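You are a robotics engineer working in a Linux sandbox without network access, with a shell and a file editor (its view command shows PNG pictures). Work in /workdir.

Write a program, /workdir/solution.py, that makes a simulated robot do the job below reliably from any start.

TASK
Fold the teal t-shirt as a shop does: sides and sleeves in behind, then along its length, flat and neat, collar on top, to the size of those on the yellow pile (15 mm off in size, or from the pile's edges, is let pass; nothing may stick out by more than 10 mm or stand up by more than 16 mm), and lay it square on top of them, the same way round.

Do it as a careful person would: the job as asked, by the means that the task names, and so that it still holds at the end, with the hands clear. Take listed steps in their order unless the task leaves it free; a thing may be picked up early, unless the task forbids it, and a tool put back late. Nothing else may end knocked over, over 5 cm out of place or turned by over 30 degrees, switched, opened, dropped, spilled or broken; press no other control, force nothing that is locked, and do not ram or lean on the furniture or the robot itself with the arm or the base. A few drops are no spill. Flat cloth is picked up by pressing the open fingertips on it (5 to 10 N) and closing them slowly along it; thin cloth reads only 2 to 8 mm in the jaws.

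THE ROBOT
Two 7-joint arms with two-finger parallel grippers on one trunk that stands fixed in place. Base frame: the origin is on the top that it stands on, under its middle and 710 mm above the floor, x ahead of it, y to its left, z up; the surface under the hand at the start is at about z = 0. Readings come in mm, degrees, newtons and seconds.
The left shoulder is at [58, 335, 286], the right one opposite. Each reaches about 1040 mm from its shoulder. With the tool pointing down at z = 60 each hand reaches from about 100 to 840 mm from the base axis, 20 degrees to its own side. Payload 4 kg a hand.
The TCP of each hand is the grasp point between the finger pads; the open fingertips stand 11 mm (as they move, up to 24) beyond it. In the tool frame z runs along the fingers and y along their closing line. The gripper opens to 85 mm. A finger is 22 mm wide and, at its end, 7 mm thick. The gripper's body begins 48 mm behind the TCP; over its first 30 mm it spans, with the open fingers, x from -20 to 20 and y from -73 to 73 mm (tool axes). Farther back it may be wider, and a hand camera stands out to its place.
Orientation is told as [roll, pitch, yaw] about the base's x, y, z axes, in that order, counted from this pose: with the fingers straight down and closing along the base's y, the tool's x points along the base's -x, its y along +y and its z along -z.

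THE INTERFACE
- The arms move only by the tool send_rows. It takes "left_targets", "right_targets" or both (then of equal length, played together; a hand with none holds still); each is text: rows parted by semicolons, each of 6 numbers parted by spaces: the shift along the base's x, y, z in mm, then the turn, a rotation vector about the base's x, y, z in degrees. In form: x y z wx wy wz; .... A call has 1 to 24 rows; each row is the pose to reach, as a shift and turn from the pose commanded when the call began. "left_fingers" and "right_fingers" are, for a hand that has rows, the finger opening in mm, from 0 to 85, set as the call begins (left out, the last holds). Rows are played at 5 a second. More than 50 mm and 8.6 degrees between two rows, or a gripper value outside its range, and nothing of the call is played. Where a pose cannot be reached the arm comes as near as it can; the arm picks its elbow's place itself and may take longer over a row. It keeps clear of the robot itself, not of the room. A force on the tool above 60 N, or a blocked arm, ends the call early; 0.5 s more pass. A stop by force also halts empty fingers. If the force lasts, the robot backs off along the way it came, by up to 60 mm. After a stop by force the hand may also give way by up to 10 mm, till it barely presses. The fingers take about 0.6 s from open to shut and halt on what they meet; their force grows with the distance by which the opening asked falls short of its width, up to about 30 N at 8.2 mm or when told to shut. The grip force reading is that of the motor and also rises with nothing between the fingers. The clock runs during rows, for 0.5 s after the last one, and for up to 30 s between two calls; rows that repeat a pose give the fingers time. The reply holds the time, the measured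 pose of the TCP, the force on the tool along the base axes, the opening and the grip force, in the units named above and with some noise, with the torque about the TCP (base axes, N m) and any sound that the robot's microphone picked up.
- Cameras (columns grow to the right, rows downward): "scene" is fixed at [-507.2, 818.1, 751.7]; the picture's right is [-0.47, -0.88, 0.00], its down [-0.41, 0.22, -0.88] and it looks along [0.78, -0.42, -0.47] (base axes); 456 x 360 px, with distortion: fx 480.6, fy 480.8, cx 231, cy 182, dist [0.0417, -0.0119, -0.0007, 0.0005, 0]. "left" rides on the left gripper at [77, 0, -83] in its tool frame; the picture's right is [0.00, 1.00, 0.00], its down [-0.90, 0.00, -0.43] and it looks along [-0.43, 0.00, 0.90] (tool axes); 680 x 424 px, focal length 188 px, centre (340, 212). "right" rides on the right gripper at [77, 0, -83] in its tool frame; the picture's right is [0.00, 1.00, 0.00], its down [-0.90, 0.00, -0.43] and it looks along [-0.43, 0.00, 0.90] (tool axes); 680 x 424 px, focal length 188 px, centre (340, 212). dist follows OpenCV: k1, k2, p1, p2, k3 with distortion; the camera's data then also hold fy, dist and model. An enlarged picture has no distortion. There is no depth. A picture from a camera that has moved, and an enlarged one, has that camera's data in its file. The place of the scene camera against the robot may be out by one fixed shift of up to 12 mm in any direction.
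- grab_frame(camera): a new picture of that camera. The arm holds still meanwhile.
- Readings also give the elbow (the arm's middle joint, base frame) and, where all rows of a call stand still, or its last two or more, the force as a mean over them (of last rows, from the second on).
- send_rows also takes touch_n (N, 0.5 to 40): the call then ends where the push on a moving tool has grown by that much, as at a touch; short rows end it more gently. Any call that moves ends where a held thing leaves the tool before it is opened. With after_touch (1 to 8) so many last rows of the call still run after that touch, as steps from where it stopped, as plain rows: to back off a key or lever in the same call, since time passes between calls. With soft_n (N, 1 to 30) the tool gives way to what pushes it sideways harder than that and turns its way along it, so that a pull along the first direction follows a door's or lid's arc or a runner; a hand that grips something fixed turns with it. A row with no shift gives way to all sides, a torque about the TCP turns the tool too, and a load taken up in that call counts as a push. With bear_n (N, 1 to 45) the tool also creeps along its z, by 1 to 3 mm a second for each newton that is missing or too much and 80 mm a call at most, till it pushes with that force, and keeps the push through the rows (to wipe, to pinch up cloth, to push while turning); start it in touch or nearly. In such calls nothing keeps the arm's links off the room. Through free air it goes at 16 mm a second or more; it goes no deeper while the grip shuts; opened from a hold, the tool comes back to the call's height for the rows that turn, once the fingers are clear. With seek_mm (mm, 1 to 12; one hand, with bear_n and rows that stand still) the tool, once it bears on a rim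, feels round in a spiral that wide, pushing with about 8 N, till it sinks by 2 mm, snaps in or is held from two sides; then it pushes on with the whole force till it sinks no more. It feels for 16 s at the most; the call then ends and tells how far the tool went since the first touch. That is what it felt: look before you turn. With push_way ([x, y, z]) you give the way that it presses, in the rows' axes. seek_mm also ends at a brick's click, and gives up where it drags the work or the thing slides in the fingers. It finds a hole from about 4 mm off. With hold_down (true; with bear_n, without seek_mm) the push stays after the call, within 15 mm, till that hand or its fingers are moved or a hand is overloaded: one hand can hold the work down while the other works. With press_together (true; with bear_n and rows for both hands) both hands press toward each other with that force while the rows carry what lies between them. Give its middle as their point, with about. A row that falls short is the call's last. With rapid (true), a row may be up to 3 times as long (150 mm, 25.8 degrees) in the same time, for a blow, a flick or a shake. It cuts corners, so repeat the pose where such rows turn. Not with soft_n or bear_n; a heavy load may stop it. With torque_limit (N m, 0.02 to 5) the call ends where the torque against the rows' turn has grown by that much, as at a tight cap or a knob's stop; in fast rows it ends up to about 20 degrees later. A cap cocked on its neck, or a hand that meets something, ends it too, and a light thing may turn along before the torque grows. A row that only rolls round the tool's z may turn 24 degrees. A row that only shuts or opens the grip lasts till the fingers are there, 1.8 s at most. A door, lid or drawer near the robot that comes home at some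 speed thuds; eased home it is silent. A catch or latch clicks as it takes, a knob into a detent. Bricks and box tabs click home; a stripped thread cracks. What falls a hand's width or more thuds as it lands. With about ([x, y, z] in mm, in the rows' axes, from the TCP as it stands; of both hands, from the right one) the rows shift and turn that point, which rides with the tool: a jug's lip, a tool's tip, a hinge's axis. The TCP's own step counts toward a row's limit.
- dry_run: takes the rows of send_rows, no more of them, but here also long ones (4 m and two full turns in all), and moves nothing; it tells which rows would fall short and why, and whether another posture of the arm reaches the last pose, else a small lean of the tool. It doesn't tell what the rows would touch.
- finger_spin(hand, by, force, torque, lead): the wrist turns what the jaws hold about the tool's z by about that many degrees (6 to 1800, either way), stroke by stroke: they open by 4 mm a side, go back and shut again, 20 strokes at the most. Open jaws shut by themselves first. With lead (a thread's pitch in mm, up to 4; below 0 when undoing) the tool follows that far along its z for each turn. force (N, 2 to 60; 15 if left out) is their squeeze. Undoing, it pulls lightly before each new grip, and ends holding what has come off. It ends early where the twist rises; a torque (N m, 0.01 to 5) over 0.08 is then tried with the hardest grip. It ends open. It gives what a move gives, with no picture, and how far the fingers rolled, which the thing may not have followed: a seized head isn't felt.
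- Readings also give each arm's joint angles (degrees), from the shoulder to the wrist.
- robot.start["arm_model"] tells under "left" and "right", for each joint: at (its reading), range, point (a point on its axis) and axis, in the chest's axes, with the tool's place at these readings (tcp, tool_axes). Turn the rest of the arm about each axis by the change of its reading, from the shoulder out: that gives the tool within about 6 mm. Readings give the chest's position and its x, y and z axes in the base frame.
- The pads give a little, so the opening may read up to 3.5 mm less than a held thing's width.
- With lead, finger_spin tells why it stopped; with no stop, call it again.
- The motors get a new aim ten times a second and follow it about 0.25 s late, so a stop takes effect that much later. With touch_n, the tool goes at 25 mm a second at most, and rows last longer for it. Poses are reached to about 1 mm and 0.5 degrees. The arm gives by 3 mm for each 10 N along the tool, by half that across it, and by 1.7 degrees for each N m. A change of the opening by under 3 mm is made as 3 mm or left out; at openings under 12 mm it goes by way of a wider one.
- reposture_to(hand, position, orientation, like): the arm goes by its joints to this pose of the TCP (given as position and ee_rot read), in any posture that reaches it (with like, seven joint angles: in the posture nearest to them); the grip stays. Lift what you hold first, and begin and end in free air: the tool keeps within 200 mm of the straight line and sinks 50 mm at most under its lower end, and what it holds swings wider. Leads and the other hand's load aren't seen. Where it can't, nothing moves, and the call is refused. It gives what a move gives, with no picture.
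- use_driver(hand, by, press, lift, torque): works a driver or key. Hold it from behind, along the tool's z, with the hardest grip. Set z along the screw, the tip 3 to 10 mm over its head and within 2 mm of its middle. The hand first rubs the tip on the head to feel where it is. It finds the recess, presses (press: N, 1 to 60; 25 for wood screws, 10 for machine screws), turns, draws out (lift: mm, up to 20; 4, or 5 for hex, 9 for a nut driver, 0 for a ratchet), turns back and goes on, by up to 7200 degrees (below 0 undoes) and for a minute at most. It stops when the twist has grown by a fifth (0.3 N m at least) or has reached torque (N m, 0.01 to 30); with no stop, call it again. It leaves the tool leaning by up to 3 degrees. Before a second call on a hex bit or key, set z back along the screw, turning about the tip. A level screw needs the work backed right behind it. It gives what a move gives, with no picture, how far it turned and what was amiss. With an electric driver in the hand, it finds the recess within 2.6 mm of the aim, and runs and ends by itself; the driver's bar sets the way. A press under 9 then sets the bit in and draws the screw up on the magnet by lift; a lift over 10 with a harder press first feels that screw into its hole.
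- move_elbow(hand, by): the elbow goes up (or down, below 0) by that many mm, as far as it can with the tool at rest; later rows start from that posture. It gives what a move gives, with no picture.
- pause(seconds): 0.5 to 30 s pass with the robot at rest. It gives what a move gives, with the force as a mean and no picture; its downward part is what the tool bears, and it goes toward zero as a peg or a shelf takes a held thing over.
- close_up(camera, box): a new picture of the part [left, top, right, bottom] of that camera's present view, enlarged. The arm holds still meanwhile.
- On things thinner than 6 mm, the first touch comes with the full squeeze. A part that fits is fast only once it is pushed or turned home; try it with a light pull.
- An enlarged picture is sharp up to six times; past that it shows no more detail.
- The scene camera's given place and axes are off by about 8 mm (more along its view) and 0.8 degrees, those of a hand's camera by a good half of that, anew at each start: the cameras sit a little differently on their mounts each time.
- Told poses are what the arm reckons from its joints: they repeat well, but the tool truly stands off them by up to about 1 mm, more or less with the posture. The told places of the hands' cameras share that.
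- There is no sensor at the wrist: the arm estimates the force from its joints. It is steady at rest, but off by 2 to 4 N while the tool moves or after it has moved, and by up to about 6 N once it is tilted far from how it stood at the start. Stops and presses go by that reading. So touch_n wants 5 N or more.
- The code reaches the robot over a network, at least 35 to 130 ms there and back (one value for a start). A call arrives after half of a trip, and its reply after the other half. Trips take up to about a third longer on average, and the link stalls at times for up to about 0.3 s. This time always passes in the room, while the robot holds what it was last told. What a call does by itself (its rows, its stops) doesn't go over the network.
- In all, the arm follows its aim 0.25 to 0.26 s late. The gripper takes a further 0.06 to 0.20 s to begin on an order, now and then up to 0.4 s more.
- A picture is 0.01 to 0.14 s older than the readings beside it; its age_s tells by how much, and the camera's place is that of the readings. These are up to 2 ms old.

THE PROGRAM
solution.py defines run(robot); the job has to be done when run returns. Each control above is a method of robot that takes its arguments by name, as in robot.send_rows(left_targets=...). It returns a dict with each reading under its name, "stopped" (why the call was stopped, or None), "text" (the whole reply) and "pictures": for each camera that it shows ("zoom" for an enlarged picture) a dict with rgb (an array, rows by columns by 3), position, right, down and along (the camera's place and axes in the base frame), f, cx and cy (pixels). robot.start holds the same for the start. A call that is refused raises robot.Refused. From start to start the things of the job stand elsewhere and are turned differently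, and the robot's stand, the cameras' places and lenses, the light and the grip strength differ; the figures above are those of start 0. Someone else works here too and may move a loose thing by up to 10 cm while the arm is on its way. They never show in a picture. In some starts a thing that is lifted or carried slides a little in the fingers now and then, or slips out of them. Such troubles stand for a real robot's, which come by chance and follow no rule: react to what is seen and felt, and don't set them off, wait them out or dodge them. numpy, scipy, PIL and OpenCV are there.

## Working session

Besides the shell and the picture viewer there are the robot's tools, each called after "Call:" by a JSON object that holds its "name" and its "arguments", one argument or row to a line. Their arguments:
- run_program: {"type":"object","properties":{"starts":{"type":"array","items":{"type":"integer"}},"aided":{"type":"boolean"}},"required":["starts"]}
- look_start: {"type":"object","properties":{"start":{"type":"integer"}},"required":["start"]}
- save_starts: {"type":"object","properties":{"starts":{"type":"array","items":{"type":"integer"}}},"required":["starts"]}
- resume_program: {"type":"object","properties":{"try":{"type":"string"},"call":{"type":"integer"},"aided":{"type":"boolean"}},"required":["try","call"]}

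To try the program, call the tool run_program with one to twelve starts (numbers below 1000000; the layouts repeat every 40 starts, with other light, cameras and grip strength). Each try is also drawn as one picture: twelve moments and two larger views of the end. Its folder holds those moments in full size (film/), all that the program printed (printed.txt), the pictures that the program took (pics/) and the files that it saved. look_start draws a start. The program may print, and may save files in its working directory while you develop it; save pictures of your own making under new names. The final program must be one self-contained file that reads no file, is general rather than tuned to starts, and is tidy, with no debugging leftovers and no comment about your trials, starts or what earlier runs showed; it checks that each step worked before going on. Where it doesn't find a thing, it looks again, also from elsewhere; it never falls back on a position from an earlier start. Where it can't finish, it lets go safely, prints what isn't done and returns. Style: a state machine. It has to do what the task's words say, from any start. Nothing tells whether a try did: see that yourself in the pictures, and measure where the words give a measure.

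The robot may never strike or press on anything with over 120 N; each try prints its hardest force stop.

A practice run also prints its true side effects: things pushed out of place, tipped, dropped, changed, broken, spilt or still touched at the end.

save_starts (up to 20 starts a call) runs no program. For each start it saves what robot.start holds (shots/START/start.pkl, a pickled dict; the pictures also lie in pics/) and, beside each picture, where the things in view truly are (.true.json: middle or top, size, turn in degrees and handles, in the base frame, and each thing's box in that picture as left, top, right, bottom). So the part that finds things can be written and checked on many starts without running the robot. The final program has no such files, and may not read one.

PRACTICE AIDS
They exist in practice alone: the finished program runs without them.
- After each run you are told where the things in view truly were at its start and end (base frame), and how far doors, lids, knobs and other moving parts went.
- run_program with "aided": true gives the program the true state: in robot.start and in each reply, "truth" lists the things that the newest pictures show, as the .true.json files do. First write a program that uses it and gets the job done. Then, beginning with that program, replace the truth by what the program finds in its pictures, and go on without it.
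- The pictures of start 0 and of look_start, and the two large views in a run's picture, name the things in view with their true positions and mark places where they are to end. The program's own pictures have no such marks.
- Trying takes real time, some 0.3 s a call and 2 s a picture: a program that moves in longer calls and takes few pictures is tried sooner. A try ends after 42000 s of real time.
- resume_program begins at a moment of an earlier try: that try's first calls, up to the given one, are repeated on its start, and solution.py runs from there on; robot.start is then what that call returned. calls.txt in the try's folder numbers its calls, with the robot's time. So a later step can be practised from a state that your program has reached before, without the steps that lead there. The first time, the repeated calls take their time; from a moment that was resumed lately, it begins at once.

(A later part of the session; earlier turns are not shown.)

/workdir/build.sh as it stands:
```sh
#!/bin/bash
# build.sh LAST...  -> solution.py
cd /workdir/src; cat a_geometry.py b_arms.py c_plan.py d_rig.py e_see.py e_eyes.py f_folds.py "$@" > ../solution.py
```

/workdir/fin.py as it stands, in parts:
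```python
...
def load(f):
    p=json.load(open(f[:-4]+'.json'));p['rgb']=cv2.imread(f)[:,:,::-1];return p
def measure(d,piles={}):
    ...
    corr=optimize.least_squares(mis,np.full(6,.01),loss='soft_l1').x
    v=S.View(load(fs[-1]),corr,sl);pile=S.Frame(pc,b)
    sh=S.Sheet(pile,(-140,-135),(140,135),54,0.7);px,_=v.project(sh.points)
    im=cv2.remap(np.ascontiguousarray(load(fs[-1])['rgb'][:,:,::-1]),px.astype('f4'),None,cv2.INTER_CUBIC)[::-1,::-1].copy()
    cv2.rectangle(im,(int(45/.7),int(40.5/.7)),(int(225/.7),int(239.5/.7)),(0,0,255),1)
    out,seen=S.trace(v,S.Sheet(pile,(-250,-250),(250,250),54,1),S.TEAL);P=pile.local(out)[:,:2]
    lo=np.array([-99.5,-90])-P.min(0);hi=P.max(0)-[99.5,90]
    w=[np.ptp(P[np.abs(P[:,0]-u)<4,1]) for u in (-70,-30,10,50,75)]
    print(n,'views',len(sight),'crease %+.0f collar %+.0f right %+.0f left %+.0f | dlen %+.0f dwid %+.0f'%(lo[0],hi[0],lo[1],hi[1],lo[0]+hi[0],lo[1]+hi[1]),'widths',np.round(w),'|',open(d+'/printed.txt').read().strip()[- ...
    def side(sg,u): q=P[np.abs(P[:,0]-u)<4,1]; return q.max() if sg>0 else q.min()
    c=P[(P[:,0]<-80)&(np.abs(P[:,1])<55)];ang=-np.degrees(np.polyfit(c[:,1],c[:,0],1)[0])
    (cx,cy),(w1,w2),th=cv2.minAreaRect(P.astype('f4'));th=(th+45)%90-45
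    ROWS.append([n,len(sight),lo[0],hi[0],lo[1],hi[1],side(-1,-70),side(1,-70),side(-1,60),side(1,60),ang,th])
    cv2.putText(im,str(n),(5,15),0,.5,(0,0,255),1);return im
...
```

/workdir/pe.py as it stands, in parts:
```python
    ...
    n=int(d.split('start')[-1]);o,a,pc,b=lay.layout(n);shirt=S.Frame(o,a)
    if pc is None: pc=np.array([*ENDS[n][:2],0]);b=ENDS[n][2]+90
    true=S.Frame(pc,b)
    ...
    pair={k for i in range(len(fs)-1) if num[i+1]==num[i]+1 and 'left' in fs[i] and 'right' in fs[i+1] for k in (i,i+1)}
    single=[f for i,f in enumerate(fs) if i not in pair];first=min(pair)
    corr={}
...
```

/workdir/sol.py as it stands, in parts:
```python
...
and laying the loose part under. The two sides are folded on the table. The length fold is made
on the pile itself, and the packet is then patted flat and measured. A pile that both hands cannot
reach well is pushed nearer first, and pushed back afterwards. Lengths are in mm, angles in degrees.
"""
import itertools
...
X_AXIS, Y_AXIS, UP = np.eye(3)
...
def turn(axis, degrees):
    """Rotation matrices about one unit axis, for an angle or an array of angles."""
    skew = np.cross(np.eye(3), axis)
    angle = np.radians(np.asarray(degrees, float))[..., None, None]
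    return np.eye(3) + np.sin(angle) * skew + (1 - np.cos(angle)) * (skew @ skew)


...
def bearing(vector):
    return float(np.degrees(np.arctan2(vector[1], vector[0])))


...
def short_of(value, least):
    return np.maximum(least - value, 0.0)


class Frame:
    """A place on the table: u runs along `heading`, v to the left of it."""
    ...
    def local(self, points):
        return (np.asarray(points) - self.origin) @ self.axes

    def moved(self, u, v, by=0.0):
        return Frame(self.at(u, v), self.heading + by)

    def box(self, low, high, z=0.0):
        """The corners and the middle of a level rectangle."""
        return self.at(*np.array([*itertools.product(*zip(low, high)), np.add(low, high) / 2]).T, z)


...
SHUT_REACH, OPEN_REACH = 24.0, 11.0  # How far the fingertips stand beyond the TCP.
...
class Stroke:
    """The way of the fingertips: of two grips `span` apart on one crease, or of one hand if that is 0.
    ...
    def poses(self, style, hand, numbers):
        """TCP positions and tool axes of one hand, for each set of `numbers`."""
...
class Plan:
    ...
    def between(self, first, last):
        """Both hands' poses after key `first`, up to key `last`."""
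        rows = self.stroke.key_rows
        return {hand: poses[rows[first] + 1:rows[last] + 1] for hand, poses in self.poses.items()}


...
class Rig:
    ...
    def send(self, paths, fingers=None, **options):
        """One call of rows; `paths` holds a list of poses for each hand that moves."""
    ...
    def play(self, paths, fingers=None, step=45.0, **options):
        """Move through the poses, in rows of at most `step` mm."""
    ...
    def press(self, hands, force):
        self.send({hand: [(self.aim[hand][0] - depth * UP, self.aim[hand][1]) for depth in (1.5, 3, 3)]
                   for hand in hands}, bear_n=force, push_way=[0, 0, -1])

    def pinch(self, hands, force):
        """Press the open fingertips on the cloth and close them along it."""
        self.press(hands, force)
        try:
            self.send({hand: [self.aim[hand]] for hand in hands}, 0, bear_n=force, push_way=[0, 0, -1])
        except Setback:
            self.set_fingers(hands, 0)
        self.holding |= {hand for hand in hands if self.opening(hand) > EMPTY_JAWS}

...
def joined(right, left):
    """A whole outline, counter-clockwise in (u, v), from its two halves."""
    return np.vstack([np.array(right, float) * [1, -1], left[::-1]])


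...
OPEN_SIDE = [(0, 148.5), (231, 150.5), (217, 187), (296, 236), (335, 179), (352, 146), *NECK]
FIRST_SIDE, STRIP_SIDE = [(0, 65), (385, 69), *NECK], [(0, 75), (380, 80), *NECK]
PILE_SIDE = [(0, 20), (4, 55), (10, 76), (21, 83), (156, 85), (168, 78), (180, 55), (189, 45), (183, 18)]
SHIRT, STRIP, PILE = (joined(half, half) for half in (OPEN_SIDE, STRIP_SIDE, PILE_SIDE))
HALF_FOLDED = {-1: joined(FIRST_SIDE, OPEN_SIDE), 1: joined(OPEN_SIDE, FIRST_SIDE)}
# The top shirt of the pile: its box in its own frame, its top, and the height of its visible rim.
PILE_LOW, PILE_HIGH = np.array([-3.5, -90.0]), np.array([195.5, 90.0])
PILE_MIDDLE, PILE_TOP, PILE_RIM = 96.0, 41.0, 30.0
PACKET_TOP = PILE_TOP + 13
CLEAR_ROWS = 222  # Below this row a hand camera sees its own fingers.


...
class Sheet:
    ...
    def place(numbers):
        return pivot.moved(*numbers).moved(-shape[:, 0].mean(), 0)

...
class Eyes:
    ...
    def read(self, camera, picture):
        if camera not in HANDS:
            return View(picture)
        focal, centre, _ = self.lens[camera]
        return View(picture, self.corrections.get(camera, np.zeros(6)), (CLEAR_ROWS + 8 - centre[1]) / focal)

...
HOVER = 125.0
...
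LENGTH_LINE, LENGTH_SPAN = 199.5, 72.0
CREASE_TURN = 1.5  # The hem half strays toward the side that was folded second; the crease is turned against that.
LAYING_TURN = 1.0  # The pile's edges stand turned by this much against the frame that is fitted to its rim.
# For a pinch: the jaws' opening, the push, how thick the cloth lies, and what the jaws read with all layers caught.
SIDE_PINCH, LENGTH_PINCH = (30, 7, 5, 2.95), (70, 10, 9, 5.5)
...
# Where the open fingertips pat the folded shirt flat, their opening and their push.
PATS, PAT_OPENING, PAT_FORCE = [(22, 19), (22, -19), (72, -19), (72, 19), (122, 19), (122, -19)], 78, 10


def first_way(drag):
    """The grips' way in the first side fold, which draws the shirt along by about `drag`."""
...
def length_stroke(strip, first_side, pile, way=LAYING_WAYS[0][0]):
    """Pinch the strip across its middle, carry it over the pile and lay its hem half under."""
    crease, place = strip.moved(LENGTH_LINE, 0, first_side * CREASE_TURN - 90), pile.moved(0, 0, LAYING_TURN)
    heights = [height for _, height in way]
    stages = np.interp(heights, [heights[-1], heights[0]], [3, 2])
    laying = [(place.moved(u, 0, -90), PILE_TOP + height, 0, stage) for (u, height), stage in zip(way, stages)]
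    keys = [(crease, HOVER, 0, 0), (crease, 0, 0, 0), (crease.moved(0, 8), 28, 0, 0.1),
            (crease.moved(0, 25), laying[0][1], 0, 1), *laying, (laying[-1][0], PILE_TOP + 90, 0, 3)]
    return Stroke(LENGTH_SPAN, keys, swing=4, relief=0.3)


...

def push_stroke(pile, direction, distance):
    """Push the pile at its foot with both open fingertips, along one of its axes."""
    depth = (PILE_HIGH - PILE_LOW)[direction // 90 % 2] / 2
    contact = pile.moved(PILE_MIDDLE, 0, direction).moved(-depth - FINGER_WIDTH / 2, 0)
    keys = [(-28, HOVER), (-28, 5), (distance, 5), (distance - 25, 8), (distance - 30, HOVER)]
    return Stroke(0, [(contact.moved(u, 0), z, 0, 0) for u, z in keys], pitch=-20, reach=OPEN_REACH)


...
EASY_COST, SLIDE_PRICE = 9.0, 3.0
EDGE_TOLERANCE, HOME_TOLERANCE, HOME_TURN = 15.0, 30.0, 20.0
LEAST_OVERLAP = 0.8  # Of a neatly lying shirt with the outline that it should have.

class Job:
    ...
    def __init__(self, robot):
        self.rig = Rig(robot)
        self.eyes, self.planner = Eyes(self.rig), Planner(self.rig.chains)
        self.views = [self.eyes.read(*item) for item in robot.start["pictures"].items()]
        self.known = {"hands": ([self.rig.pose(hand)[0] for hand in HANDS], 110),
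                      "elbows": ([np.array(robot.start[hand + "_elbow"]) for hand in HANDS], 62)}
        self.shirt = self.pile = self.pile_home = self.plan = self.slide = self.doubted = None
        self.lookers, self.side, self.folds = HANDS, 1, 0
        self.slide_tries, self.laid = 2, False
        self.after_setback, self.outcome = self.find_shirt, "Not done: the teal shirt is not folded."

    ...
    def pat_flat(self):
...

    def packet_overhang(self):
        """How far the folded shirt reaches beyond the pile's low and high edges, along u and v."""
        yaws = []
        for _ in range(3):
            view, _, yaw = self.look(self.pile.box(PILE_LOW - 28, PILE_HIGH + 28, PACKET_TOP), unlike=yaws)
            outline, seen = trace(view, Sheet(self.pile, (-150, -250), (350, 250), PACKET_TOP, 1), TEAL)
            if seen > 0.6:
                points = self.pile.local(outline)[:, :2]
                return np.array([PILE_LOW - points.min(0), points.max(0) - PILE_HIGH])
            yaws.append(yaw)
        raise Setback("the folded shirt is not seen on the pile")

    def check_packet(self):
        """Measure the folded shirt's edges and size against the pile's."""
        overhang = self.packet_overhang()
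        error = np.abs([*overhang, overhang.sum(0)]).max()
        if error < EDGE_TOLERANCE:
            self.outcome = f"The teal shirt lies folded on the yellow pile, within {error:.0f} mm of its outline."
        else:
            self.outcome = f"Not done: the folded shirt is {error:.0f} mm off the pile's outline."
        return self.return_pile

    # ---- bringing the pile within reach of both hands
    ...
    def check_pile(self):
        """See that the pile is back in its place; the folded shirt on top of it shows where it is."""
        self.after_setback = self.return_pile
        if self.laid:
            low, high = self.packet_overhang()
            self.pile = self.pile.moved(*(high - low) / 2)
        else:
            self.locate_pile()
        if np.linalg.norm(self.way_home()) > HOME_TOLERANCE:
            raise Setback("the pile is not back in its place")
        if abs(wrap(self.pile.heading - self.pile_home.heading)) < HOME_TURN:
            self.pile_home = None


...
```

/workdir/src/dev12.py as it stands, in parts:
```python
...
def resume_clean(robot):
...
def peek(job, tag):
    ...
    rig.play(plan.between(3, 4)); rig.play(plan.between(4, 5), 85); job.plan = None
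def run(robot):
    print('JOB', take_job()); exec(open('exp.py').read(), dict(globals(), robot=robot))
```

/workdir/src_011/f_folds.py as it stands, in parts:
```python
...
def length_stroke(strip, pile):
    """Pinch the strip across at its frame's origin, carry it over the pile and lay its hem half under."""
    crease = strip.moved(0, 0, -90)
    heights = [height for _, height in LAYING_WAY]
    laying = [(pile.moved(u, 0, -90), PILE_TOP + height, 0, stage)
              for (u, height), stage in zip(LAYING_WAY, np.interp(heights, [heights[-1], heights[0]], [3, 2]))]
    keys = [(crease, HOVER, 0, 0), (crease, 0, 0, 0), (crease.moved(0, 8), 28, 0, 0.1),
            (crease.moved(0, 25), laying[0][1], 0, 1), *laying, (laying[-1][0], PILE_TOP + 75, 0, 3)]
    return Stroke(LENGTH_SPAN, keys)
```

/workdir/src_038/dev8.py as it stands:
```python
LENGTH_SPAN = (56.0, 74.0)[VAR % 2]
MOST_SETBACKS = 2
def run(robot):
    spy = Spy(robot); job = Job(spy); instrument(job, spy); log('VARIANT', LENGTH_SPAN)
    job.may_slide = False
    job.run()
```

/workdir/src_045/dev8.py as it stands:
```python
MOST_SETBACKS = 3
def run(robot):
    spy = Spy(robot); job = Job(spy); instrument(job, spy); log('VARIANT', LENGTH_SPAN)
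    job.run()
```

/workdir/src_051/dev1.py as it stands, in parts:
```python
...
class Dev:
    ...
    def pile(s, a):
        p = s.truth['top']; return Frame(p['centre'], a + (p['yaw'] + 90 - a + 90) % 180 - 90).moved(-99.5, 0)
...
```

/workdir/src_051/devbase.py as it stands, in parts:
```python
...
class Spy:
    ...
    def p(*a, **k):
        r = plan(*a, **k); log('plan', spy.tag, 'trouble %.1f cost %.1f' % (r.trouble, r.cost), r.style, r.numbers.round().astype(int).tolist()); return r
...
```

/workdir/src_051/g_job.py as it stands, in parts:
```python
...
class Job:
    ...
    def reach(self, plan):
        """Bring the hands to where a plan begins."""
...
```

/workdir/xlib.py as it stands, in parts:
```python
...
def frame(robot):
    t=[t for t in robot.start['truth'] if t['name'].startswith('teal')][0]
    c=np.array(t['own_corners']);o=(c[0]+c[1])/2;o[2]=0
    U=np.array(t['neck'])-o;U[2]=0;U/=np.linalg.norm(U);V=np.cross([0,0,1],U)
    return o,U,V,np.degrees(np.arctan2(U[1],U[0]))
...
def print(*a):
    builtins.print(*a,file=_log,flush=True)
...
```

Call:
{"name": "resume_program", "arguments": {
  "try": "052_start3475",
  "call": 92,
  "aided": true
}}

```text
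start 3475: the program ran to its end; ended at 289 s after 24 calls; force stops 0; side effects: none; picture: runs/054_start3475/film.png
truly, at the start (base frame, mm): teal t-shirt middle [352.0, 197.0, 2.0], its own corners (two of the hem, then the upper outer ends) [[136.0, 332.0, 2.0], [159.0, 31.0, 3.0], [470.0, -25.0, 3.0], [435.0, 434.0, 3.0]], the middle of its top edge [531.0, 211.0, 2.0], 100% lying open; folded yellow t-shirt middle [227.0, 554.0, 30.0], turned -118.0 degrees; folded yellow t-shirt middle [218.0, 562.0, 10.0], turned -121.0 degrees; yellow shampoo bar box middle [330.0, -143.0, 15.0], turned -93.0 degrees; green curl butter jar middle [240.0, -150.0, 21.0], turned -97.0 degrees; purple scalp oil box middle [410.0, -210.0, 17.0], turned -88.0 degrees
truly, at the end (base frame, mm): teal t-shirt middle [221.0, 552.0, 52.0], its own corners (two of the hem, then the upper outer ends) [[325.0, 535.0, 53.0], [282.0, 484.0, 49.0], [280.0, 556.0, 50.0], [222.0, 494.0, 54.0]], the middle of its top edge [307.0, 509.0, 47.0], 27% lying open; folded yellow t-shirt middle [227.0, 554.0, 30.0], turned -118.0 degrees; folded yellow t-shirt middle [218.0, 562.0, 10.0], turned -121.0 degrees
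JOB /workdir/tmp/queue/3475_a.py
before seen 1.00 crease,right,collar,left [0, 13, 8, -6] [(-72, 83), (-93, 81), (-103, 78)] top 70.0 pile [([227.0, 554.0, 30.0], -118.0), ([218.0, 562.0, 10.0], -121.0)]
   drag left (150, -10, 0, 14, 4, 78, 0.0, 0.0) z 65.2 -> 64.2 F [ 2.24322087 -3.10772588  2.7       ]
f4 seen 1.00 crease,right,collar,left [1, 7, 7, -7] [(-72, 82), (-89, 82), (-97, 81)] top 73.0 pile [([227.0, 554.0, 30.0], -118.0), ([218.0, 562.0, 10.0], -121.0)]
   drag left (150, -10, 0, 14, 8, 78, 0.0, 0.0) z 63.3 -> 62.2 F [-1.01993446 -6.1163497   5.5       ]
f8 seen 1.00 crease,right,collar,left [6, 1, 6, 3] [(-71, 89), (-84, 93), (-91, 92)] top 74.0 pile [([227.0, 554.0, 30.0], -118.0), ([218.0, 562.0, 10.0], -121.0)]
```

```bash
cd /workdir; ls runs | tail -4; ls runs/054_start3475; python -c "
import cv2,glob,numpy as np
cv2.imwrite('tmp/m.png',np.hstack([cv2.imread(f) for f in sorted(glob.glob('runs/054_start3475/peek*.png'))]))"; grep -E "real" runs/054_start3475/log.txt | cut -c1-60 | tr '\n' ';'; ls -l --time-style=full-iso runs/054_start3475 | head; ls -ld --time-style=full-iso runs/05[34]*
```

```text
052_start3477
052_start3478
052_start3479
054_start3475
calls.txt
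exp.py
film
film.png
log.txt
peek_01.png
peek_02.png
peek_03.png
pics
printed.txt
solution.py
v00_peek_before.pkl
v01_peek_f4.pkl
v02_peek_f8.pkl
post t=245.8 real 20 ;post t=249.0 real 31 ;post t=251.2 real 36 ;rows t=252.2 real 39 ;rows t=253.0 real 49 ;rows t=254.3 real 82 ;rows t=255.7 real 127 ;rows t=256.6 real 150 ;rows t=257.6 real 157 ;post t=261.3 real 166 ;post t=265.0 real 174 ;post t=268.9 real 183 ;rows t=269.9 real 186 ;rows t=270.8 real 195 ;rows t=272.0 real 234 ;rows t=273.4 real 291 ;rows t=274.3 real 312 ;rows t=275.4 real 323 ;post t=278.4 real 330 ;post t=288.5 real 352 ;total 4192
-rw-r--r-- 1 agent agent    2516 1970-01-01 00:00:00.000000000 +0000 calls.txt
-rw-r--r-- 1 agent agent     145 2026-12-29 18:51:36.148624163 +0000 exp.py
drwxr-xr-x 2 agent agent    4096 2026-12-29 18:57:59.670812153 +0000 film
-rw-r--r-- 1 agent agent 1177474 1970-01-01 00:00:00.000000000 +0000 film.png
-rw-r--r-- 1 agent agent    6572 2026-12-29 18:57:30.218810745 +0000 log.txt
-rw-r--r-- 1 agent agent  133028 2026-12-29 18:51:57.902794858 +0000 peek_01.png
-rw-r--r-- 1 agent agent  129024 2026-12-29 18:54:31.586802205 +0000 peek_02.png
-rw-r--r-- 1 agent agent  133455 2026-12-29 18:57:30.254810746 +0000 peek_03.png
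drwxr-xr-x 2 agent agent    4096 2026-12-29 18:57:30.125395188 +0000 pics
drwxr-xr-x 4 agent agent 4096 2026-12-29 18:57:59.682812153 +0000 runs/054_start3475
```

View /workdir/tmp/m.png

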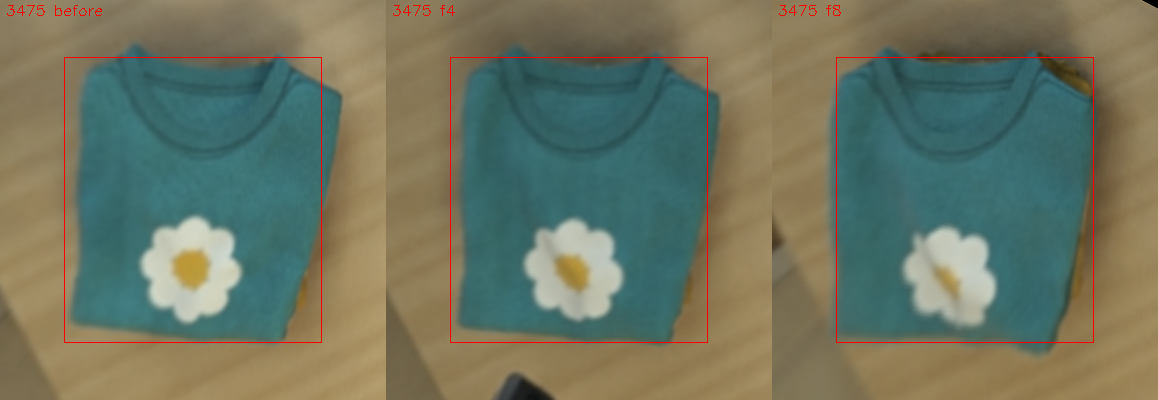

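```bash
cd /workdir; cat >> src/dev12.py <<'EOF'
def nudge(job, u, du, dv, twist, force, span, opening=78, rows=4):
    rig = job.rig; a = job.pile.moved(u, 0, -90); b = job.pile.moved(u + du, dv, twist - 90)
    keys = [(a, HOVER), (a, 48), (a, 14), (b, 14), (b, 48), (b, HOVER)]
    plan = job.planner.plan(Stroke(span, [(f, PILE_TOP + z, 0, 0) for f, z in keys], reach=OPEN_REACH), job.room)
    job.reach(plan)
    rig.play(plan.between(0, 1), opening); rig.play(plan.between(1, 2)); rig.press(plan.poses, force)
    paths = {}
    for hand in plan.poses:
        p0, a0 = rig.aim[hand]; p1, a1 = plan.between(2, 3)[hand][-1]; tw = Rotation.from_matrix(a1 @ a0.T).as_rotvec()
        paths[hand] = [(np.r_[(p0 + s * (p1 - p0))[:2], p0[2]], Rotation.from_rotvec(s * tw).as_matrix() @ a0) for s in np.arange(1, rows + 1) / rows]
    rig.send(paths, bear_n=force, push_way=[0, 0, -1])
    print('   nudge', list(plan.poses), (u, du, dv, twist, force, span), 'trouble %.1f' % plan.trouble, plan.numbers.round()[[1, 7]], 'F', [(job.pile.axes.T @ rig.reading[h + '_ft_force']).round(1).tolist() for h in plan.poses])
    rig.play(plan.between(3, 4)); rig.play(plan.between(4, 5), 85); job.plan = None
EOF
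cat > /tmp/x.py <<'EOF'
s=open('/workdir/src/dev12.py').read()
i=s.index('def run(robot):'); j=s.index('def nudge')
open('/workdir/src/dev12.py','w').write(s[:i]+s[j:]+s[i:j])
EOF
python /tmp/x.py; ./build.sh g_job.py devbase.py dev12.py
cat > tmp/queue/3475_b.py <<'EOF'
job, spy = resume_clean(robot)
nudge(job, 100, 0, 6, 10, 6, 0); peek(job, 'one10')
EOF
cat > tmp/queue/3475_c.py <<'EOF'
job, spy = resume_clean(robot)
nudge(job, 100, 0, 6, 8, 6, 100); peek(job, 'two8')
EOF
```

```text
(no output)
```

Call:
{"name": "resume_program", "arguments": {
  "try": "052_start3475",
  "call": 92,
  "aided": true
}}

```text
start 3475: the program ran to its end; ended at 262 s after 11 calls; force stops 0; side effects: none; picture: runs/055_start3475/film.png
truly, at the start (base frame, mm): teal t-shirt middle [352.0, 197.0, 2.0], its own corners (two of the hem, then the upper outer ends) [[136.0, 332.0, 2.0], [159.0, 31.0, 3.0], [470.0, -25.0, 3.0], [435.0, 434.0, 3.0]], the middle of its top edge [531.0, 211.0, 2.0], 100% lying open; folded yellow t-shirt middle [227.0, 554.0, 30.0], turned -118.0 degrees; folded yellow t-shirt middle [218.0, 562.0, 10.0], turned -121.0 degrees; yellow shampoo bar box middle [330.0, -143.0, 15.0], turned -93.0 degrees; green curl butter jar middle [240.0, -150.0, 21.0], turned -97.0 degrees; purple scalp oil box middle [410.0, -210.0, 17.0], turned -88.0 degrees
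truly, at the end (base frame, mm): teal t-shirt middle [220.0, 551.0, 52.0], its own corners (two of the hem, then the upper outer ends) [[324.0, 536.0, 54.0], [282.0, 483.0, 50.0], [280.0, 559.0, 49.0], [220.0, 490.0, 54.0]], the middle of its top edge [306.0, 509.0, 48.0], 27% lying open; folded yellow t-shirt middle [227.0, 554.0, 30.0], turned -118.0 degrees; folded yellow t-shirt middle [218.0, 562.0, 10.0], turned -121.0 degrees
JOB /workdir/tmp/queue/3475_b.py
   nudge ['left'] (100, 0, 6, 10, 6, 0) trouble 0.0 [0. 0.] F [[-0.2, -4.7, 4.4]]
one10 seen 1.00 crease,right,collar,left [-2, 4, 6, -6] [(-73, 81), (-87, 83), (-94, 84)] top 73.0 pile [([227.0, 554.0, 30.0], -118.0), ([218.0, 562.0, 10.0], -121.0)]
```

Call:
{"name": "resume_program", "arguments": {
  "try": "052_start3475",
  "call": 92,
  "aided": true
}}

```text
start 3475: the program crashed; ended at 238 s after 1 calls; force stops 0; side effects: none; picture: runs/056_start3475/film.png
truly, at the start (base frame, mm): teal t-shirt middle [352.0, 197.0, 2.0], its own corners (two of the hem, then the upper outer ends) [[136.0, 332.0, 2.0], [159.0, 31.0, 3.0], [470.0, -25.0, 3.0], [435.0, 434.0, 3.0]], the middle of its top edge [531.0, 211.0, 2.0], 100% lying open; folded yellow t-shirt middle [227.0, 554.0, 30.0], turned -118.0 degrees; folded yellow t-shirt middle [218.0, 562.0, 10.0], turned -121.0 degrees; yellow shampoo bar box middle [330.0, -143.0, 15.0], turned -93.0 degrees; green curl butter jar middle [240.0, -150.0, 21.0], turned -97.0 degrees; purple scalp oil box middle [410.0, -210.0, 17.0], turned -88.0 degrees
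truly, at the end (base frame, mm): teal t-shirt middle [219.0, 549.0, 52.0], its own corners (two of the hem, then the upper outer ends) [[323.0, 528.0, 54.0], [280.0, 480.0, 50.0], [279.0, 554.0, 49.0], [215.0, 488.0, 54.0]], the middle of its top edge [300.0, 499.0, 52.0], 27% lying open; folded yellow t-shirt middle [227.0, 554.0, 30.0], turned -118.0 degrees; folded yellow t-shirt middle [218.0, 562.0, 10.0], turned -121.0 degrees
JOB /workdir/tmp/queue/3475_c.py
Traceback (most recent call last):
  File "solution.py", line 1410, in run
    print('JOB', take_job()); exec(open('exp.py').read(), dict(globals(), robot=robot))
                              ~~~~^^^^^^^^^^^^^^^^^^^^^^^^^^^^^^^^^^^^^^^^^^^^^^^^^^^^^
  File "<string>", line 2, in <module>
  File "solution.py", line 1400, in nudge
    job.reach(plan)
    ~~~~~~~~~^^^^^^
  File "solution.py", line 1057, in reach
    raise Setback("the work is out of the arms' reach")
<run_path>.Setback: the work is out of the arms' reach
```

```bash
cd /workdir; python -c "
import cv2,glob,numpy as np
cv2.imwrite('tmp/m.png',np.hstack([cv2.imread(f) for f in sorted(glob.glob('runs/054_start3475/peek_01.png')+glob.glob('runs/05[56]_start3475/peek*.png'))]))"
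```

```text
(no output)
```

View /workdir/tmp/m.png

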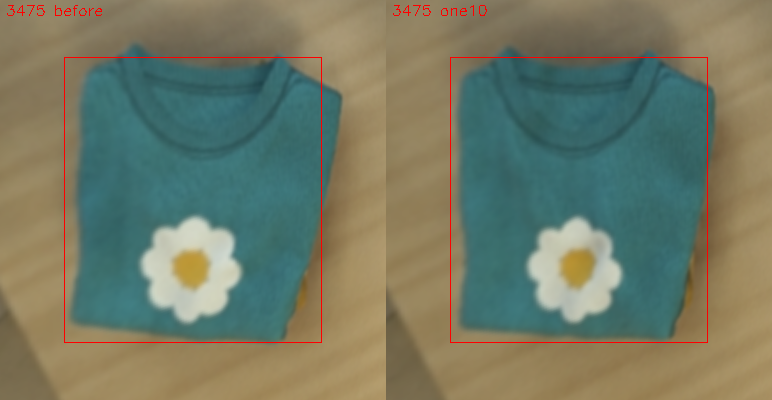

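```bash
cd /workdir; python pe.py '049*' '051*' '052*' > tmp/pe.txt 2>&1; python - <<'EOF'
import re,numpy as np
R=[]
for l in open('/workdir/tmp/pe.txt'):
    n=int(l.split()[0]); m=re.findall(r'(\d+)_(.) du(\S+) dv(\S+) da(\S+) eye\((\S+),(\S+),(\S+)\)',l)
    if m and n%40 not in (6,7,15,17,24,31,33,20,23): R.append([n,m[-1][1]=='r',*map(float,m[-1][2:])])
R=np.array(R,float);np.set_printoptions(suppress=True,precision=1,linewidth=150);print(R);print(R.mean(0),R.std(0))
A=np.c_[np.ones(len(R)),R[:,6]/R[:,7]];print(np.linalg.lstsq(A,R[:,3],rcond=None)[0])
A=np.c_[np.ones(len(R)),R[:,5]/R[:,7]];print(np.linalg.lstsq(A,R[:,2],rcond=None)[0])
EOF
cat > tmp/queue/3475_d.py <<'EOF'
job, spy = resume_clean(robot)
nudge(job, 100, 0, 8, 16, 6, 0); peek(job, 'one16')
job.pat_flat(); peek(job, 'pat')
EOF
```

```text
Traceback (most recent call last):
  File "<stdin>", line 4, in <module>
ValueError: invalid literal for int() with base 10: 'Traceback'
```

Call:
{"name": "resume_program", "arguments": {
  "try": "052_start3475",
  "call": 92,
  "aided": true
}}

```text
start 3475: the program ran to its end; ended at 305 s after 41 calls; force stops 0; side effects: none; picture: runs/057_start3475/film.png
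truly, at the start (base frame, mm): teal t-shirt middle [352.0, 197.0, 2.0], its own corners (two of the hem, then the upper outer ends) [[136.0, 332.0, 2.0], [159.0, 31.0, 3.0], [470.0, -25.0, 3.0], [435.0, 434.0, 3.0]], the middle of its top edge [531.0, 211.0, 2.0], 100% lying open; folded yellow t-shirt middle [227.0, 554.0, 30.0], turned -118.0 degrees; folded yellow t-shirt middle [218.0, 562.0, 10.0], turned -121.0 degrees; yellow shampoo bar box middle [330.0, -143.0, 15.0], turned -93.0 degrees; green curl butter jar middle [240.0, -150.0, 21.0], turned -97.0 degrees; purple scalp oil box middle [410.0, -210.0, 17.0], turned -88.0 degrees
truly, at the end (base frame, mm): teal t-shirt middle [219.0, 551.0, 52.0], its own corners (two of the hem, then the upper outer ends) [[325.0, 539.0, 54.0], [285.0, 485.0, 49.0], [280.0, 561.0, 49.0], [222.0, 489.0, 54.0]], the middle of its top edge [307.0, 514.0, 48.0], 27% lying open; folded yellow t-shirt middle [227.0, 554.0, 30.0], turned -118.0 degrees; folded yellow t-shirt middle [218.0, 562.0, 10.0], turned -121.0 degrees
JOB /workdir/tmp/queue/3475_d.py
   nudge ['left'] (100, 0, 8, 16, 6, 0) trouble 0.0 [0. 0.] F [[-0.4, -5.3, 4.8]]
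one16 seen 1.00 crease,right,collar,left [-4, 0, 6, -2] [(-75, 78), (-85, 84), (-90, 88)] top 74.0 pile [([227.0, 554.0, 30.0], -118.0), ([218.0, 562.0, 10.0], -121.0)]
pat seen 1.00 crease,right,collar,left [-3, 2, 4, -3] [(-75, 77), (-88, 84), (-92, 87)] top 70.0 pile [([227.0, 554.0, 30.0], -118.0), ([218.0, 562.0, 10.0], -121.0)]
```

```bash
cd /workdir; tail -5 tmp/pe.txt | cut -c1-200; python -c "
import cv2,glob,numpy as np
cv2.imwrite('tmp/m.png',np.hstack([cv2.imread(f) for f in sorted(glob.glob('runs/054_start3475/peek_01.png')+glob.glob('runs/057_start3475/peek*.png'))]))"
sed -i 's/    if pc is None: pc=/    if n%40 in (6,7,15,17,24,31,33,20,23): continue\n    if pc is None: pc=/; s/;first=min(pair)/;first=min(pair) if pair else 4/' pe.py
python pe.py '049*' '051*' '052*' > tmp/pe.txt 2>&1; python - <<'EOF'
import re,numpy as np
R=[]
for l in open('/workdir/tmp/pe.txt'):
    m=re.findall(r'(\d+)_(.) du(\S+) dv(\S+) da(\S+) eye\((\S+),(\S+),(\S+)\)',l)
    if m: R.append([int(l.split()[0]),m[-1][1]=='r',*map(float,m[-1][2:])])
R=np.array(R,float);np.set_printoptions(suppress=True,precision=1,linewidth=150);print(R);print(R.mean(0),R.std(0))
A=np.c_[np.ones(len(R)),R[:,6]/R[:,7]];print(np.linalg.lstsq(A,R[:,3],rcond=None)[0])
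A=np.c_[np.ones(len(R)),R[:,5]/R[:,7]];print(np.linalg.lstsq(A,R[:,2],rcond=None)[0])
EOF
```

```text
Traceback (most recent call last):
  File "/workdir/pe.py", line 14, in <module>
    single=[f for i,f in enumerate(fs) if i not in pair];first=min(pair)
                                                               ~~~^^^^^^
ValueError: min() iterable argument is empty
[[3400.     0.    -0.7   -2.    -0.5    0.    -1.   397. ]
 [3404.     0.    -1.9   -2.1   -0.3   -7.    -4.   375. ]
 [3413.     1.    -2.3    0.1   -0.8   77.  -104.   383. ]
 [3426.     0.    -1.5   -0.3   -0.7    0.     4.   398. ]
 [3429.     0.    -1.1   -0.6   -1.5   -9.     7.   369. ]
 [3436.     1.    -0.9   -2.9   -0.5   85.  -127.   374. ]
 [3456.     0.     0.4   -0.1   -0.2    0.    -9.   382. ]
 [3462.     0.    -1.5   -1.3   -1.3    3.    -9.   354. ]
 [3468.     0.    -2.5    0.6   -0.8   -3.     0.   406. ]
 [3470.     0.    -1.3    0.    -1.2    1.     5.   377. ]
 [3472.     1.    -3.1   -1.1   -0.4   -7.    -7.   417. ]
 [3474.     0.     0.5   -1.7   -0.6    4.   -16.   371. ]
 [3475.     1.    -1.2   -4.    -0.3   96.   -93.   410. ]
 [3477.     1.    -0.5   -0.8    0.5  -11.    -1.   400. ]
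 [3478.     0.    -1.3   -1.7    0.5    4.   -35.   338. ]
 [3479.     0.    -3.2    0.7   -0.9   -8.     0.   397. ]]
[3451.2    0.3   -1.4   -1.1   -0.6   14.1  -24.4  384.2] [27.5  0.5  1.   1.2  0.5 35.  41.7 20.4]
[-0.7  5.7]
[-1.4  0.3]
```

View /workdir/tmp/m.png

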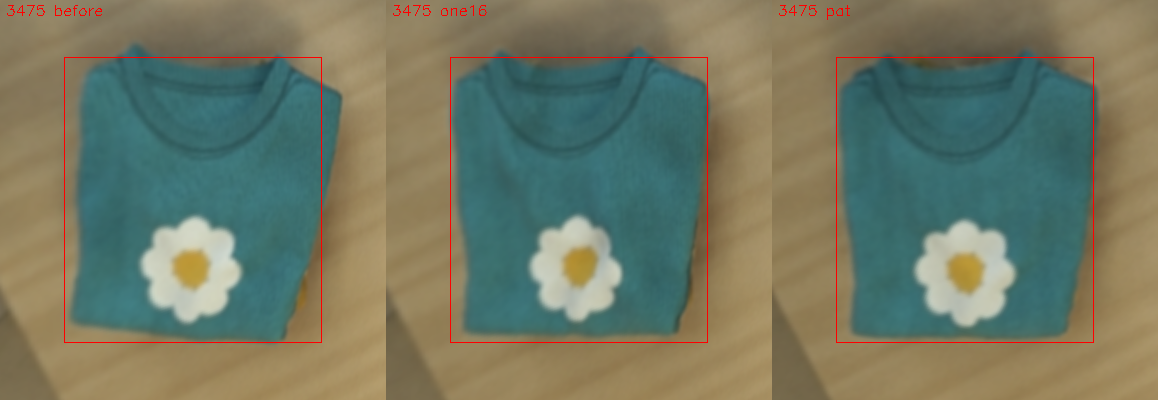

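```bash
cd /workdir; cat > /tmp/c.py <<'EOF'
import pickle,glob,sys,numpy as np,sol as S
for f in sorted(sum([glob.glob('/workdir/runs/%s/v*.pkl'%g) for g in sys.argv[1:]],[])):
    r=pickle.load(open(f,'rb'));p=S.Frame(*r['pile'])
    t=[t for t in r['truth'] or [] if t['name'].startswith('teal')]
    if t: print(f[14:],p.local(np.array(t[0]['own_corners']))[:,:2].round().astype(int).tolist(),p.local(np.array(t[0]['neck'])).round(),t[0]['top_z'])
EOF
PYTHONPATH=. python /tmp/c.py '054*' '055*' '057*'; cat src/dev8.py | head -60; cat mall.sh
```

```text
MOST_SETBACKS = 3
def run(robot):
    spy = Spy(robot); job = Job(spy); instrument(job, spy); log('VARIANT', 0)
    job.run()
#!/bin/bash
printf '%s\n' "$@" | xargs -P2 -I{} sh -c 'OMP_NUM_THREADS=1 V=1 timeout 900 python mock1.py {} 2>&1 | grep -v "^     \|^rows\|^post\|^   T\|^  shirt" > tmp/o{}.txt'Traceback (most recent call last):
  File "/tmp/c.py", line 1, in <module>
    import pickle,glob,sys,numpy as np,sol as S
  File "/workdir/sol.py", line 10, in <module>
    import cv2
ModuleNotFoundError: No module named 'cv2'
```

```bash
cd /workdir; cp /tmp/c.py cc.py; python cc.py '054*' '055*' '057*'
```

```text
054_start3475/v00_peek_before.pkl [[194, 27], [179, -36], [143, 29], [118, -60]] [188. -10.  52.] 70.0
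054_start3475/v01_peek_f4.pkl [[194, 30], [180, -35], [143, 29], [119, -57]] [188.  -4.  47.] 73.0
054_start3475/v02_peek_f8.pkl [[192, 34], [179, -31], [143, 31], [121, -51]] [189.   2.  47.] 74.0
055_start3475/v00_peek_one10.pkl [[191, 34], [179, -32], [141, 34], [121, -56]] [188.   2.  48.] 73.0
057_start3475/v00_peek_one16.pkl [[191, 37], [181, -29], [141, 35], [124, -54]] [188.   9.  48.] 74.0
057_start3475/v01_peek_pat.pkl [[191, 37], [181, -29], [141, 35], [124, -56]] [187.   7.  48.] 70.0
```

```bash
cd /workdir; cat > /tmp/p.py <<'EOF'
def sub(f, a, b):
    p='/workdir/src/'+f; s=open(p).read(); assert s.count(a)==1,(f,a,s.count(a)); open(p,'w').write(s.replace(a,b))
sub('a_geometry.py', '''on the pile itself, and the packet is then patted flat and measured. A pile that both hands cannot
reach well is pushed nearer first, and pushed back afterwards. Lengths are in mm, angles in degrees.
''', '''on the pile itself. The packet is then patted flat, measured, and turned square if it lies askew.
A pile that both hands cannot reach well is pushed nearer first, and pushed back afterwards.
Lengths are in mm, angles in degrees.
''')
sub('e_see.py', '''SHIRT, STRIP, PILE = (joined(half, half) for half in (OPEN_SIDE, STRIP_SIDE, PILE_SIDE))
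''', '''PILE_SKEW = 1.0  # The pile's rim stands turned by this much against its box.
SHIRT, STRIP = joined(OPEN_SIDE, OPEN_SIDE), joined(STRIP_SIDE, STRIP_SIDE)
PILE = joined(PILE_SIDE, PILE_SIDE) @ turn(UP, PILE_SKEW)[:2, :2]
''')
sub('e_see.py', '''PACKET_TOP = PILE_TOP + 13
''', '''PACKET_TOP = PILE_TOP + 13
PACKET_ENDS = np.array([30.0, 162.0])  # Where the folded shirt's sides are measured: at the crease and the shoulders.
''')
open('/workdir/src/e_see.py','a').write('''

def overhang(points):
    """How far (u, v) points reach beyond the pile's low and high edges, along u and v."""
    return np.array([PILE_LOW - points.min(0), points.max(0) - PILE_HIGH])


def drift_at(points, u):
    """How far the folded shirt lies left of the pile's middle at `u`, as far as there is room on the other side."""
    edges = points[np.abs(points[:, 0] - u) < 14, 1]
    left, right = edges.max(initial=0), -edges.min(initial=0)
    room = short_of(min(left, right), PILE_HIGH[1]) if left and right else 0.0
    return np.clip((left - right) / 2, -room, room)
''')
sub('f_folds.py', '''LAYING_TURN = 1.0  # The pile's edges stand turned by this much against the frame that is fitted to its rim.
''', '')
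sub('f_folds.py', '''    crease, place = strip.moved(LENGTH_LINE, 0, first_side * CREASE_TURN - 90), pile.moved(0, 0, LAYING_TURN)
''', '''    crease = strip.moved(LENGTH_LINE, 0, first_side * CREASE_TURN - 90)
''')
sub('f_folds.py', 'laying = [(place.moved(', 'laying = [(pile.moved(')
sub('f_folds.py', '''(122, 19), (122, -19)], 78, 10
''', '''(122, 19), (122, -19)], 78, 10
# Fingertips that bear on the folded shirt with this push take it along by this share of their way.
SQUARING_FORCE, SQUARING_SHARE = 6, 0.5
''')
sub('f_folds.py', '''def push_stroke(''', '''def squaring_stroke(pile, drift):
    """Come down on the middle of the folded shirt, then shift and turn against its `drift` at both ends."""
    way = np.clip(-drift / SQUARING_SHARE, -25, 25)
    start = pile.moved(PACKET_ENDS.mean(), 0, -90)
    end = pile.moved(PACKET_ENDS.mean(), way.mean(), bearing(np.r_[np.diff(PACKET_ENDS), np.diff(way)]) - 90)
    keys = [(start, HOVER), (start, 48), (start, 14), (end, 14), (end, 48), (end, HOVER)]
    return Stroke(0, [(frame, PILE_TOP + z, 0, 0) for frame, z in keys], reach=OPEN_REACH)


def push_stroke(''')
sub('d_rig.py', '''    def pinch(self''', '''    def wipe(self, paths, force):
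        """Press the fingertips on the cloth and keep them pressed while they move level through the poses."""
        self.press(paths, force)
        self.play({hand: [(np.r_[position[:2], self.aim[hand][0][2]], axes) for position, axes in path]
                   for hand, path in paths.items()}, step=3, bear_n=force, push_way=[0, 0, -1])

    def pinch(self''')
sub('g_job.py', '''EDGE_TOLERANCE, HOME_TOLERANCE, HOME_TURN = 15.0, 30.0, 20.0
''', '''EDGE_TOLERANCE, MOST_OVERHANG, MOST_DRIFT = 15.0, 10.0, 5.5
HOME_TOLERANCE, HOME_TURN = 30.0, 20.0
''')
sub('g_job.py', '''self.plan = self.slide = self.doubted = None''', '''self.plan = self.slide = self.doubted = self.drift = None''')
sub('g_job.py', '''        self.slide_tries, self.laid = 2, False''', '''        self.slide_tries, self.squaring_tries, self.laid = 2, 2, False''')
sub('g_job.py', '''    def packet_overhang(self):
        """How far the folded shirt reaches beyond the pile's low and high edges, along u and v."""
''', '''    def packet_outline(self):
        """The folded shirt's outline, as (u, v) points in the pile's frame."""
''')
sub('g_job.py', '''                points = self.pile.local(outline)[:, :2]
                return np.array([PILE_LOW - points.min(0), points.max(0) - PILE_HIGH])
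''', '''                return self.pile.local(outline)[:, :2]
''')
sub('g_job.py', '''        overhang = self.packet_overhang()
        error = np.abs([*overhang, overhang.sum(0)]).max()
        if error < EDGE_TOLERANCE:
            self.outcome = f"The teal shirt lies folded on the yellow pile, within {error:.0f} mm of its outline."
        else:
            self.outcome = f"Not done: the folded shirt is {error:.0f} mm off the pile's outline."
        return self.return_pile
''', '''        outline = self.packet_outline()
        edges = overhang(outline)
        error = np.abs([*edges, edges.sum(0)]).max()
        if error > EDGE_TOLERANCE:
            self.outcome = f"Not done: the folded shirt is {error:.0f} mm off the pile's outline."
        elif edges.max() > MOST_OVERHANG:
            self.outcome = f"Not done: the folded shirt sticks out by {edges.max():.0f} mm."
        else:
            self.outcome = f"The teal shirt lies folded on the yellow pile, within {error:.0f} mm of its outline."
        self.drift = np.array([drift_at(outline, u) for u in PACKET_ENDS])
        askew = np.abs(self.drift).max() > MOST_DRIFT
        return self.square_up if askew and self.squaring_tries else self.return_pile

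    def square_up(self):
        """Turn the folded shirt square on the pile under the open fingertips."""
        self.squaring_tries -= 1
        plan = self.planner.plan(squaring_stroke(self.pile, self.drift), self.room)
        self.reach(plan)
        self.rig.play(plan.between(0, 1), PAT_OPENING)
        self.rig.play(plan.between(1, 2))
        self.rig.wipe(plan.between(2, 3), SQUARING_FORCE)
        self.rig.play(plan.between(3, 4))
        self.rig.play(plan.between(4, 5), 85)
        self.plan = None
        return self.pat_flat
''')
sub('g_job.py', 'low, high = self.packet_overhang()', 'low, high = overhang(self.packet_outline())')
EOF
python /tmp/p.py; ./build.sh g_job.py; cp solution.py sol.py; awk 'length>120' solution.py
sed -i "s/'widths',np.round(w),/'drift',np.round([S.drift_at(P,u) for u in S.PACKET_ENDS]),'widths',np.round(w),/" fin.py
python fin.py '052*' '051*' '049*' | head -36 | cut -c1-100
```

```text
3456 views 2 crease +2 collar +2 right +9 left -2 | dlen +4 dwid +7 drift [-3.  0.] widths [154. 163
3462 views 2 crease +4 collar +1 right +7 left -6 | dlen +4 dwid +1 drift [-6.  0.] widths [160. 166
3463 views 2 crease -3 collar +1 right +0 left -1 | dlen -3 dwid -1 drift [-0.  0.] widths [157. 164
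3468 views 2 crease +6 collar -4 right -1 left +1 | dlen +2 dwid +0 drift [1. 0.] widths [162. 168. 
3470 views 2 crease +3 collar -1 right +0 left -5 | dlen +1 dwid -5 drift [-2.  0.] widths [158. 166
3472 views 1 crease +2 collar +4 right -1 left +12 | dlen +6 dwid +11 drift [1. 0.] widths [157. 164
3473 views 0 crease -0 collar -8 right -17 left -1 | dlen -9 dwid -18 drift [7. 0.] widths [149. 150
3474 views 2 crease +1 collar +3 right +6 left -4 | dlen +3 dwid +2 drift [-3.  0.] widths [148. 162
3475 views 2 crease +4 collar +8 right +18 left -10 | dlen +11 dwid +8 drift [-15.   0.] widths [157
3477 views 2 crease +2 collar +4 right -8 left +1 | dlen +5 dwid -7 drift [2. 0.] widths [148. 156. 
3478 views 2 crease -1 collar +4 right +1 left -3 | dlen +2 dwid -2 drift [-1.  0.] widths [156. 158
3479 views 2 crease +6 collar -1 right -7 left -6 | dlen +4 dwid -13 drift [0. 0.] widths [159. 160.
3400 views 2 crease -1 collar +2 right +4 left -1 | dlen +1 dwid +3 drift [-0.  0.] widths [154. 163
3404 views 2 crease +2 collar -1 right -9 left +4 | dlen +0 dwid -5 drift [5. 0.] widths [160. 165. 
3406 views 2 crease -0 collar +1 right -6 left -1 | dlen +0 dwid -7 drift [3. 0.] widths [151. 159. 
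3413 views 2 crease +6 collar -4 right +3 left -5 | dlen +2 dwid -2 drift [-3.  0.] widths [152. 159
3415 views 2 crease +7 collar -4 right +3 left -5 | dlen +2 dwid -2 drift [-3.  0.] widths [153. 164
3417 views 2 crease +7 collar -5 right +2 left +9 | dlen +1 dwid +11 drift [0. 0.] widths [154. 167.
3420 views 0 crease +2 collar -4 right +3 left -5 | dlen -3 dwid -2 drift [-4.  0.] widths [145. 155
3424 views 2 crease +2 collar +0 right +0 left +3 | dlen +2 dwid +3 drift [1. 0.] widths [157. 168. 
3426 views 2 crease +2 collar +1 right -4 left -3 | dlen +2 dwid -7 drift [1. 0.] widths [160. 162. 
3429 views 2 crease +0 collar +0 right +2 left -5 | dlen +1 dwid -3 drift [-3.  0.] widths [157. 164
3431 views 2 crease -1 collar -4 right -7 left -3 | dlen -5 dwid -10 drift [2. 0.] widths [161. 159.
3436 views 2 crease +0 collar -0 right +15 left -5 | dlen +0 dwid +10 drift [-7.  0.] widths [159. 1Traceback (most recent call last):
  File "/workdir/fin.py", line 43, in <module>
    ims=[measure(d) for g in sys.argv[1:] for d in sorted(glob.glob('runs/'+g))]
         ~~~~~~~^^^
  File "/workdir/fin.py", line 14, in measure
    fs=sorted(f for f in glob.glob(d+'/pics/*.png') if 'scene' not in f);hand='left' if 'left' in fs[-1] else 'right'
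                                                                                                  ~~^^^^
IndexError: list index out of range
```

```bash
cd /workdir; sed -i "s/S.drift_at(P,u)/S.drift_at(P+[96,0],u)/" fin.py; python fin.py '052*' '051*' | head -24 | cut -c1-88
./build.sh g_job.py devbase.py dev12.py
cat > tmp/queue/3475_e.py <<'EOF'
job, spy = resume_clean(robot)
job.pile = job.pile.moved(0, 0, 1.0); job.after_setback = job.check_packet
state = job.check_packet
while state:
    state = state(); print(state and state.__name__, job.drift.round(1), job.outcome)
peek(job, 'end')
EOF
```

```text
3456 views 2 crease +2 collar +2 right +9 left -2 | dlen +4 dwid +7 drift [ 1. -2.] widt
3462 views 2 crease +4 collar +1 right +7 left -6 | dlen +4 dwid +1 drift [ 1. -7.] widt
3463 views 2 crease -3 collar +1 right +0 left -1 | dlen -3 dwid -1 drift [ 2. -0.] widt
3468 views 2 crease +6 collar -4 right -1 left +1 | dlen +2 dwid +0 drift [2. 1.] widths
3470 views 2 crease +3 collar -1 right +0 left -5 | dlen +1 dwid -5 drift [ 0. -2.] widt
3472 views 1 crease +2 collar +4 right -1 left +12 | dlen +6 dwid +11 drift [-5.  1.] wi
3473 views 0 crease -0 collar -8 right -17 left -1 | dlen -9 dwid -18 drift [14.  5.] wi
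3474 views 2 crease +1 collar +3 right +6 left -4 | dlen +3 dwid +2 drift [-1. -4.] widt
3475 views 2 crease +4 collar +8 right +18 left -10 | dlen +11 dwid +8 drift [ -1. -16.]
3477 views 2 crease +2 collar +4 right -8 left +1 | dlen +5 dwid -7 drift [-6.  5.] widt
3478 views 2 crease -1 collar +4 right +1 left -3 | dlen +2 dwid -2 drift [-3. -2.] widt
3479 views 2 crease +6 collar -1 right -7 left -6 | dlen +4 dwid -13 drift [ 2. -0.] wid
3400 views 2 crease -1 collar +2 right +4 left -1 | dlen +1 dwid +3 drift [ 0. -1.] widt
3404 views 2 crease +2 collar -1 right -9 left +4 | dlen +0 dwid -5 drift [2. 7.] widths
3406 views 2 crease -0 collar +1 right -6 left -1 | dlen +0 dwid -7 drift [4. 2.] widths
3413 views 2 crease +6 collar -4 right +3 left -5 | dlen +2 dwid -2 drift [ 2. -4.] widt
3415 views 2 crease +7 collar -4 right +3 left -5 | dlen +2 dwid -2 drift [ 3. -4.] widt
3417 views 2 crease +7 collar -5 right +2 left +9 | dlen +1 dwid +11 drift [4. 0.] width
3420 views 0 crease +2 collar -4 right +3 left -5 | dlen -3 dwid -2 drift [-6. -4.] widt
3424 views 2 crease +2 collar +0 right +0 left +3 | dlen +2 dwid +3 drift [5. 0.] widths
3426 views 2 crease +2 collar +1 right -4 left -3 | dlen +2 dwid -7 drift [-1.  0.] widt
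3429 views 2 crease +0 collar +0 right +2 left -5 | dlen +1 dwid -3 drift [ 0. -4.] widt
3431 views 2 crease -1 collar -4 right -7 left -3 | dlen -5 dwid -10 drift [5. 2.] width
3436 views 2 crease +0 collar -0 right +15 left -5 | dlen +0 dwid +10 drift [-4. -5.] wi
```

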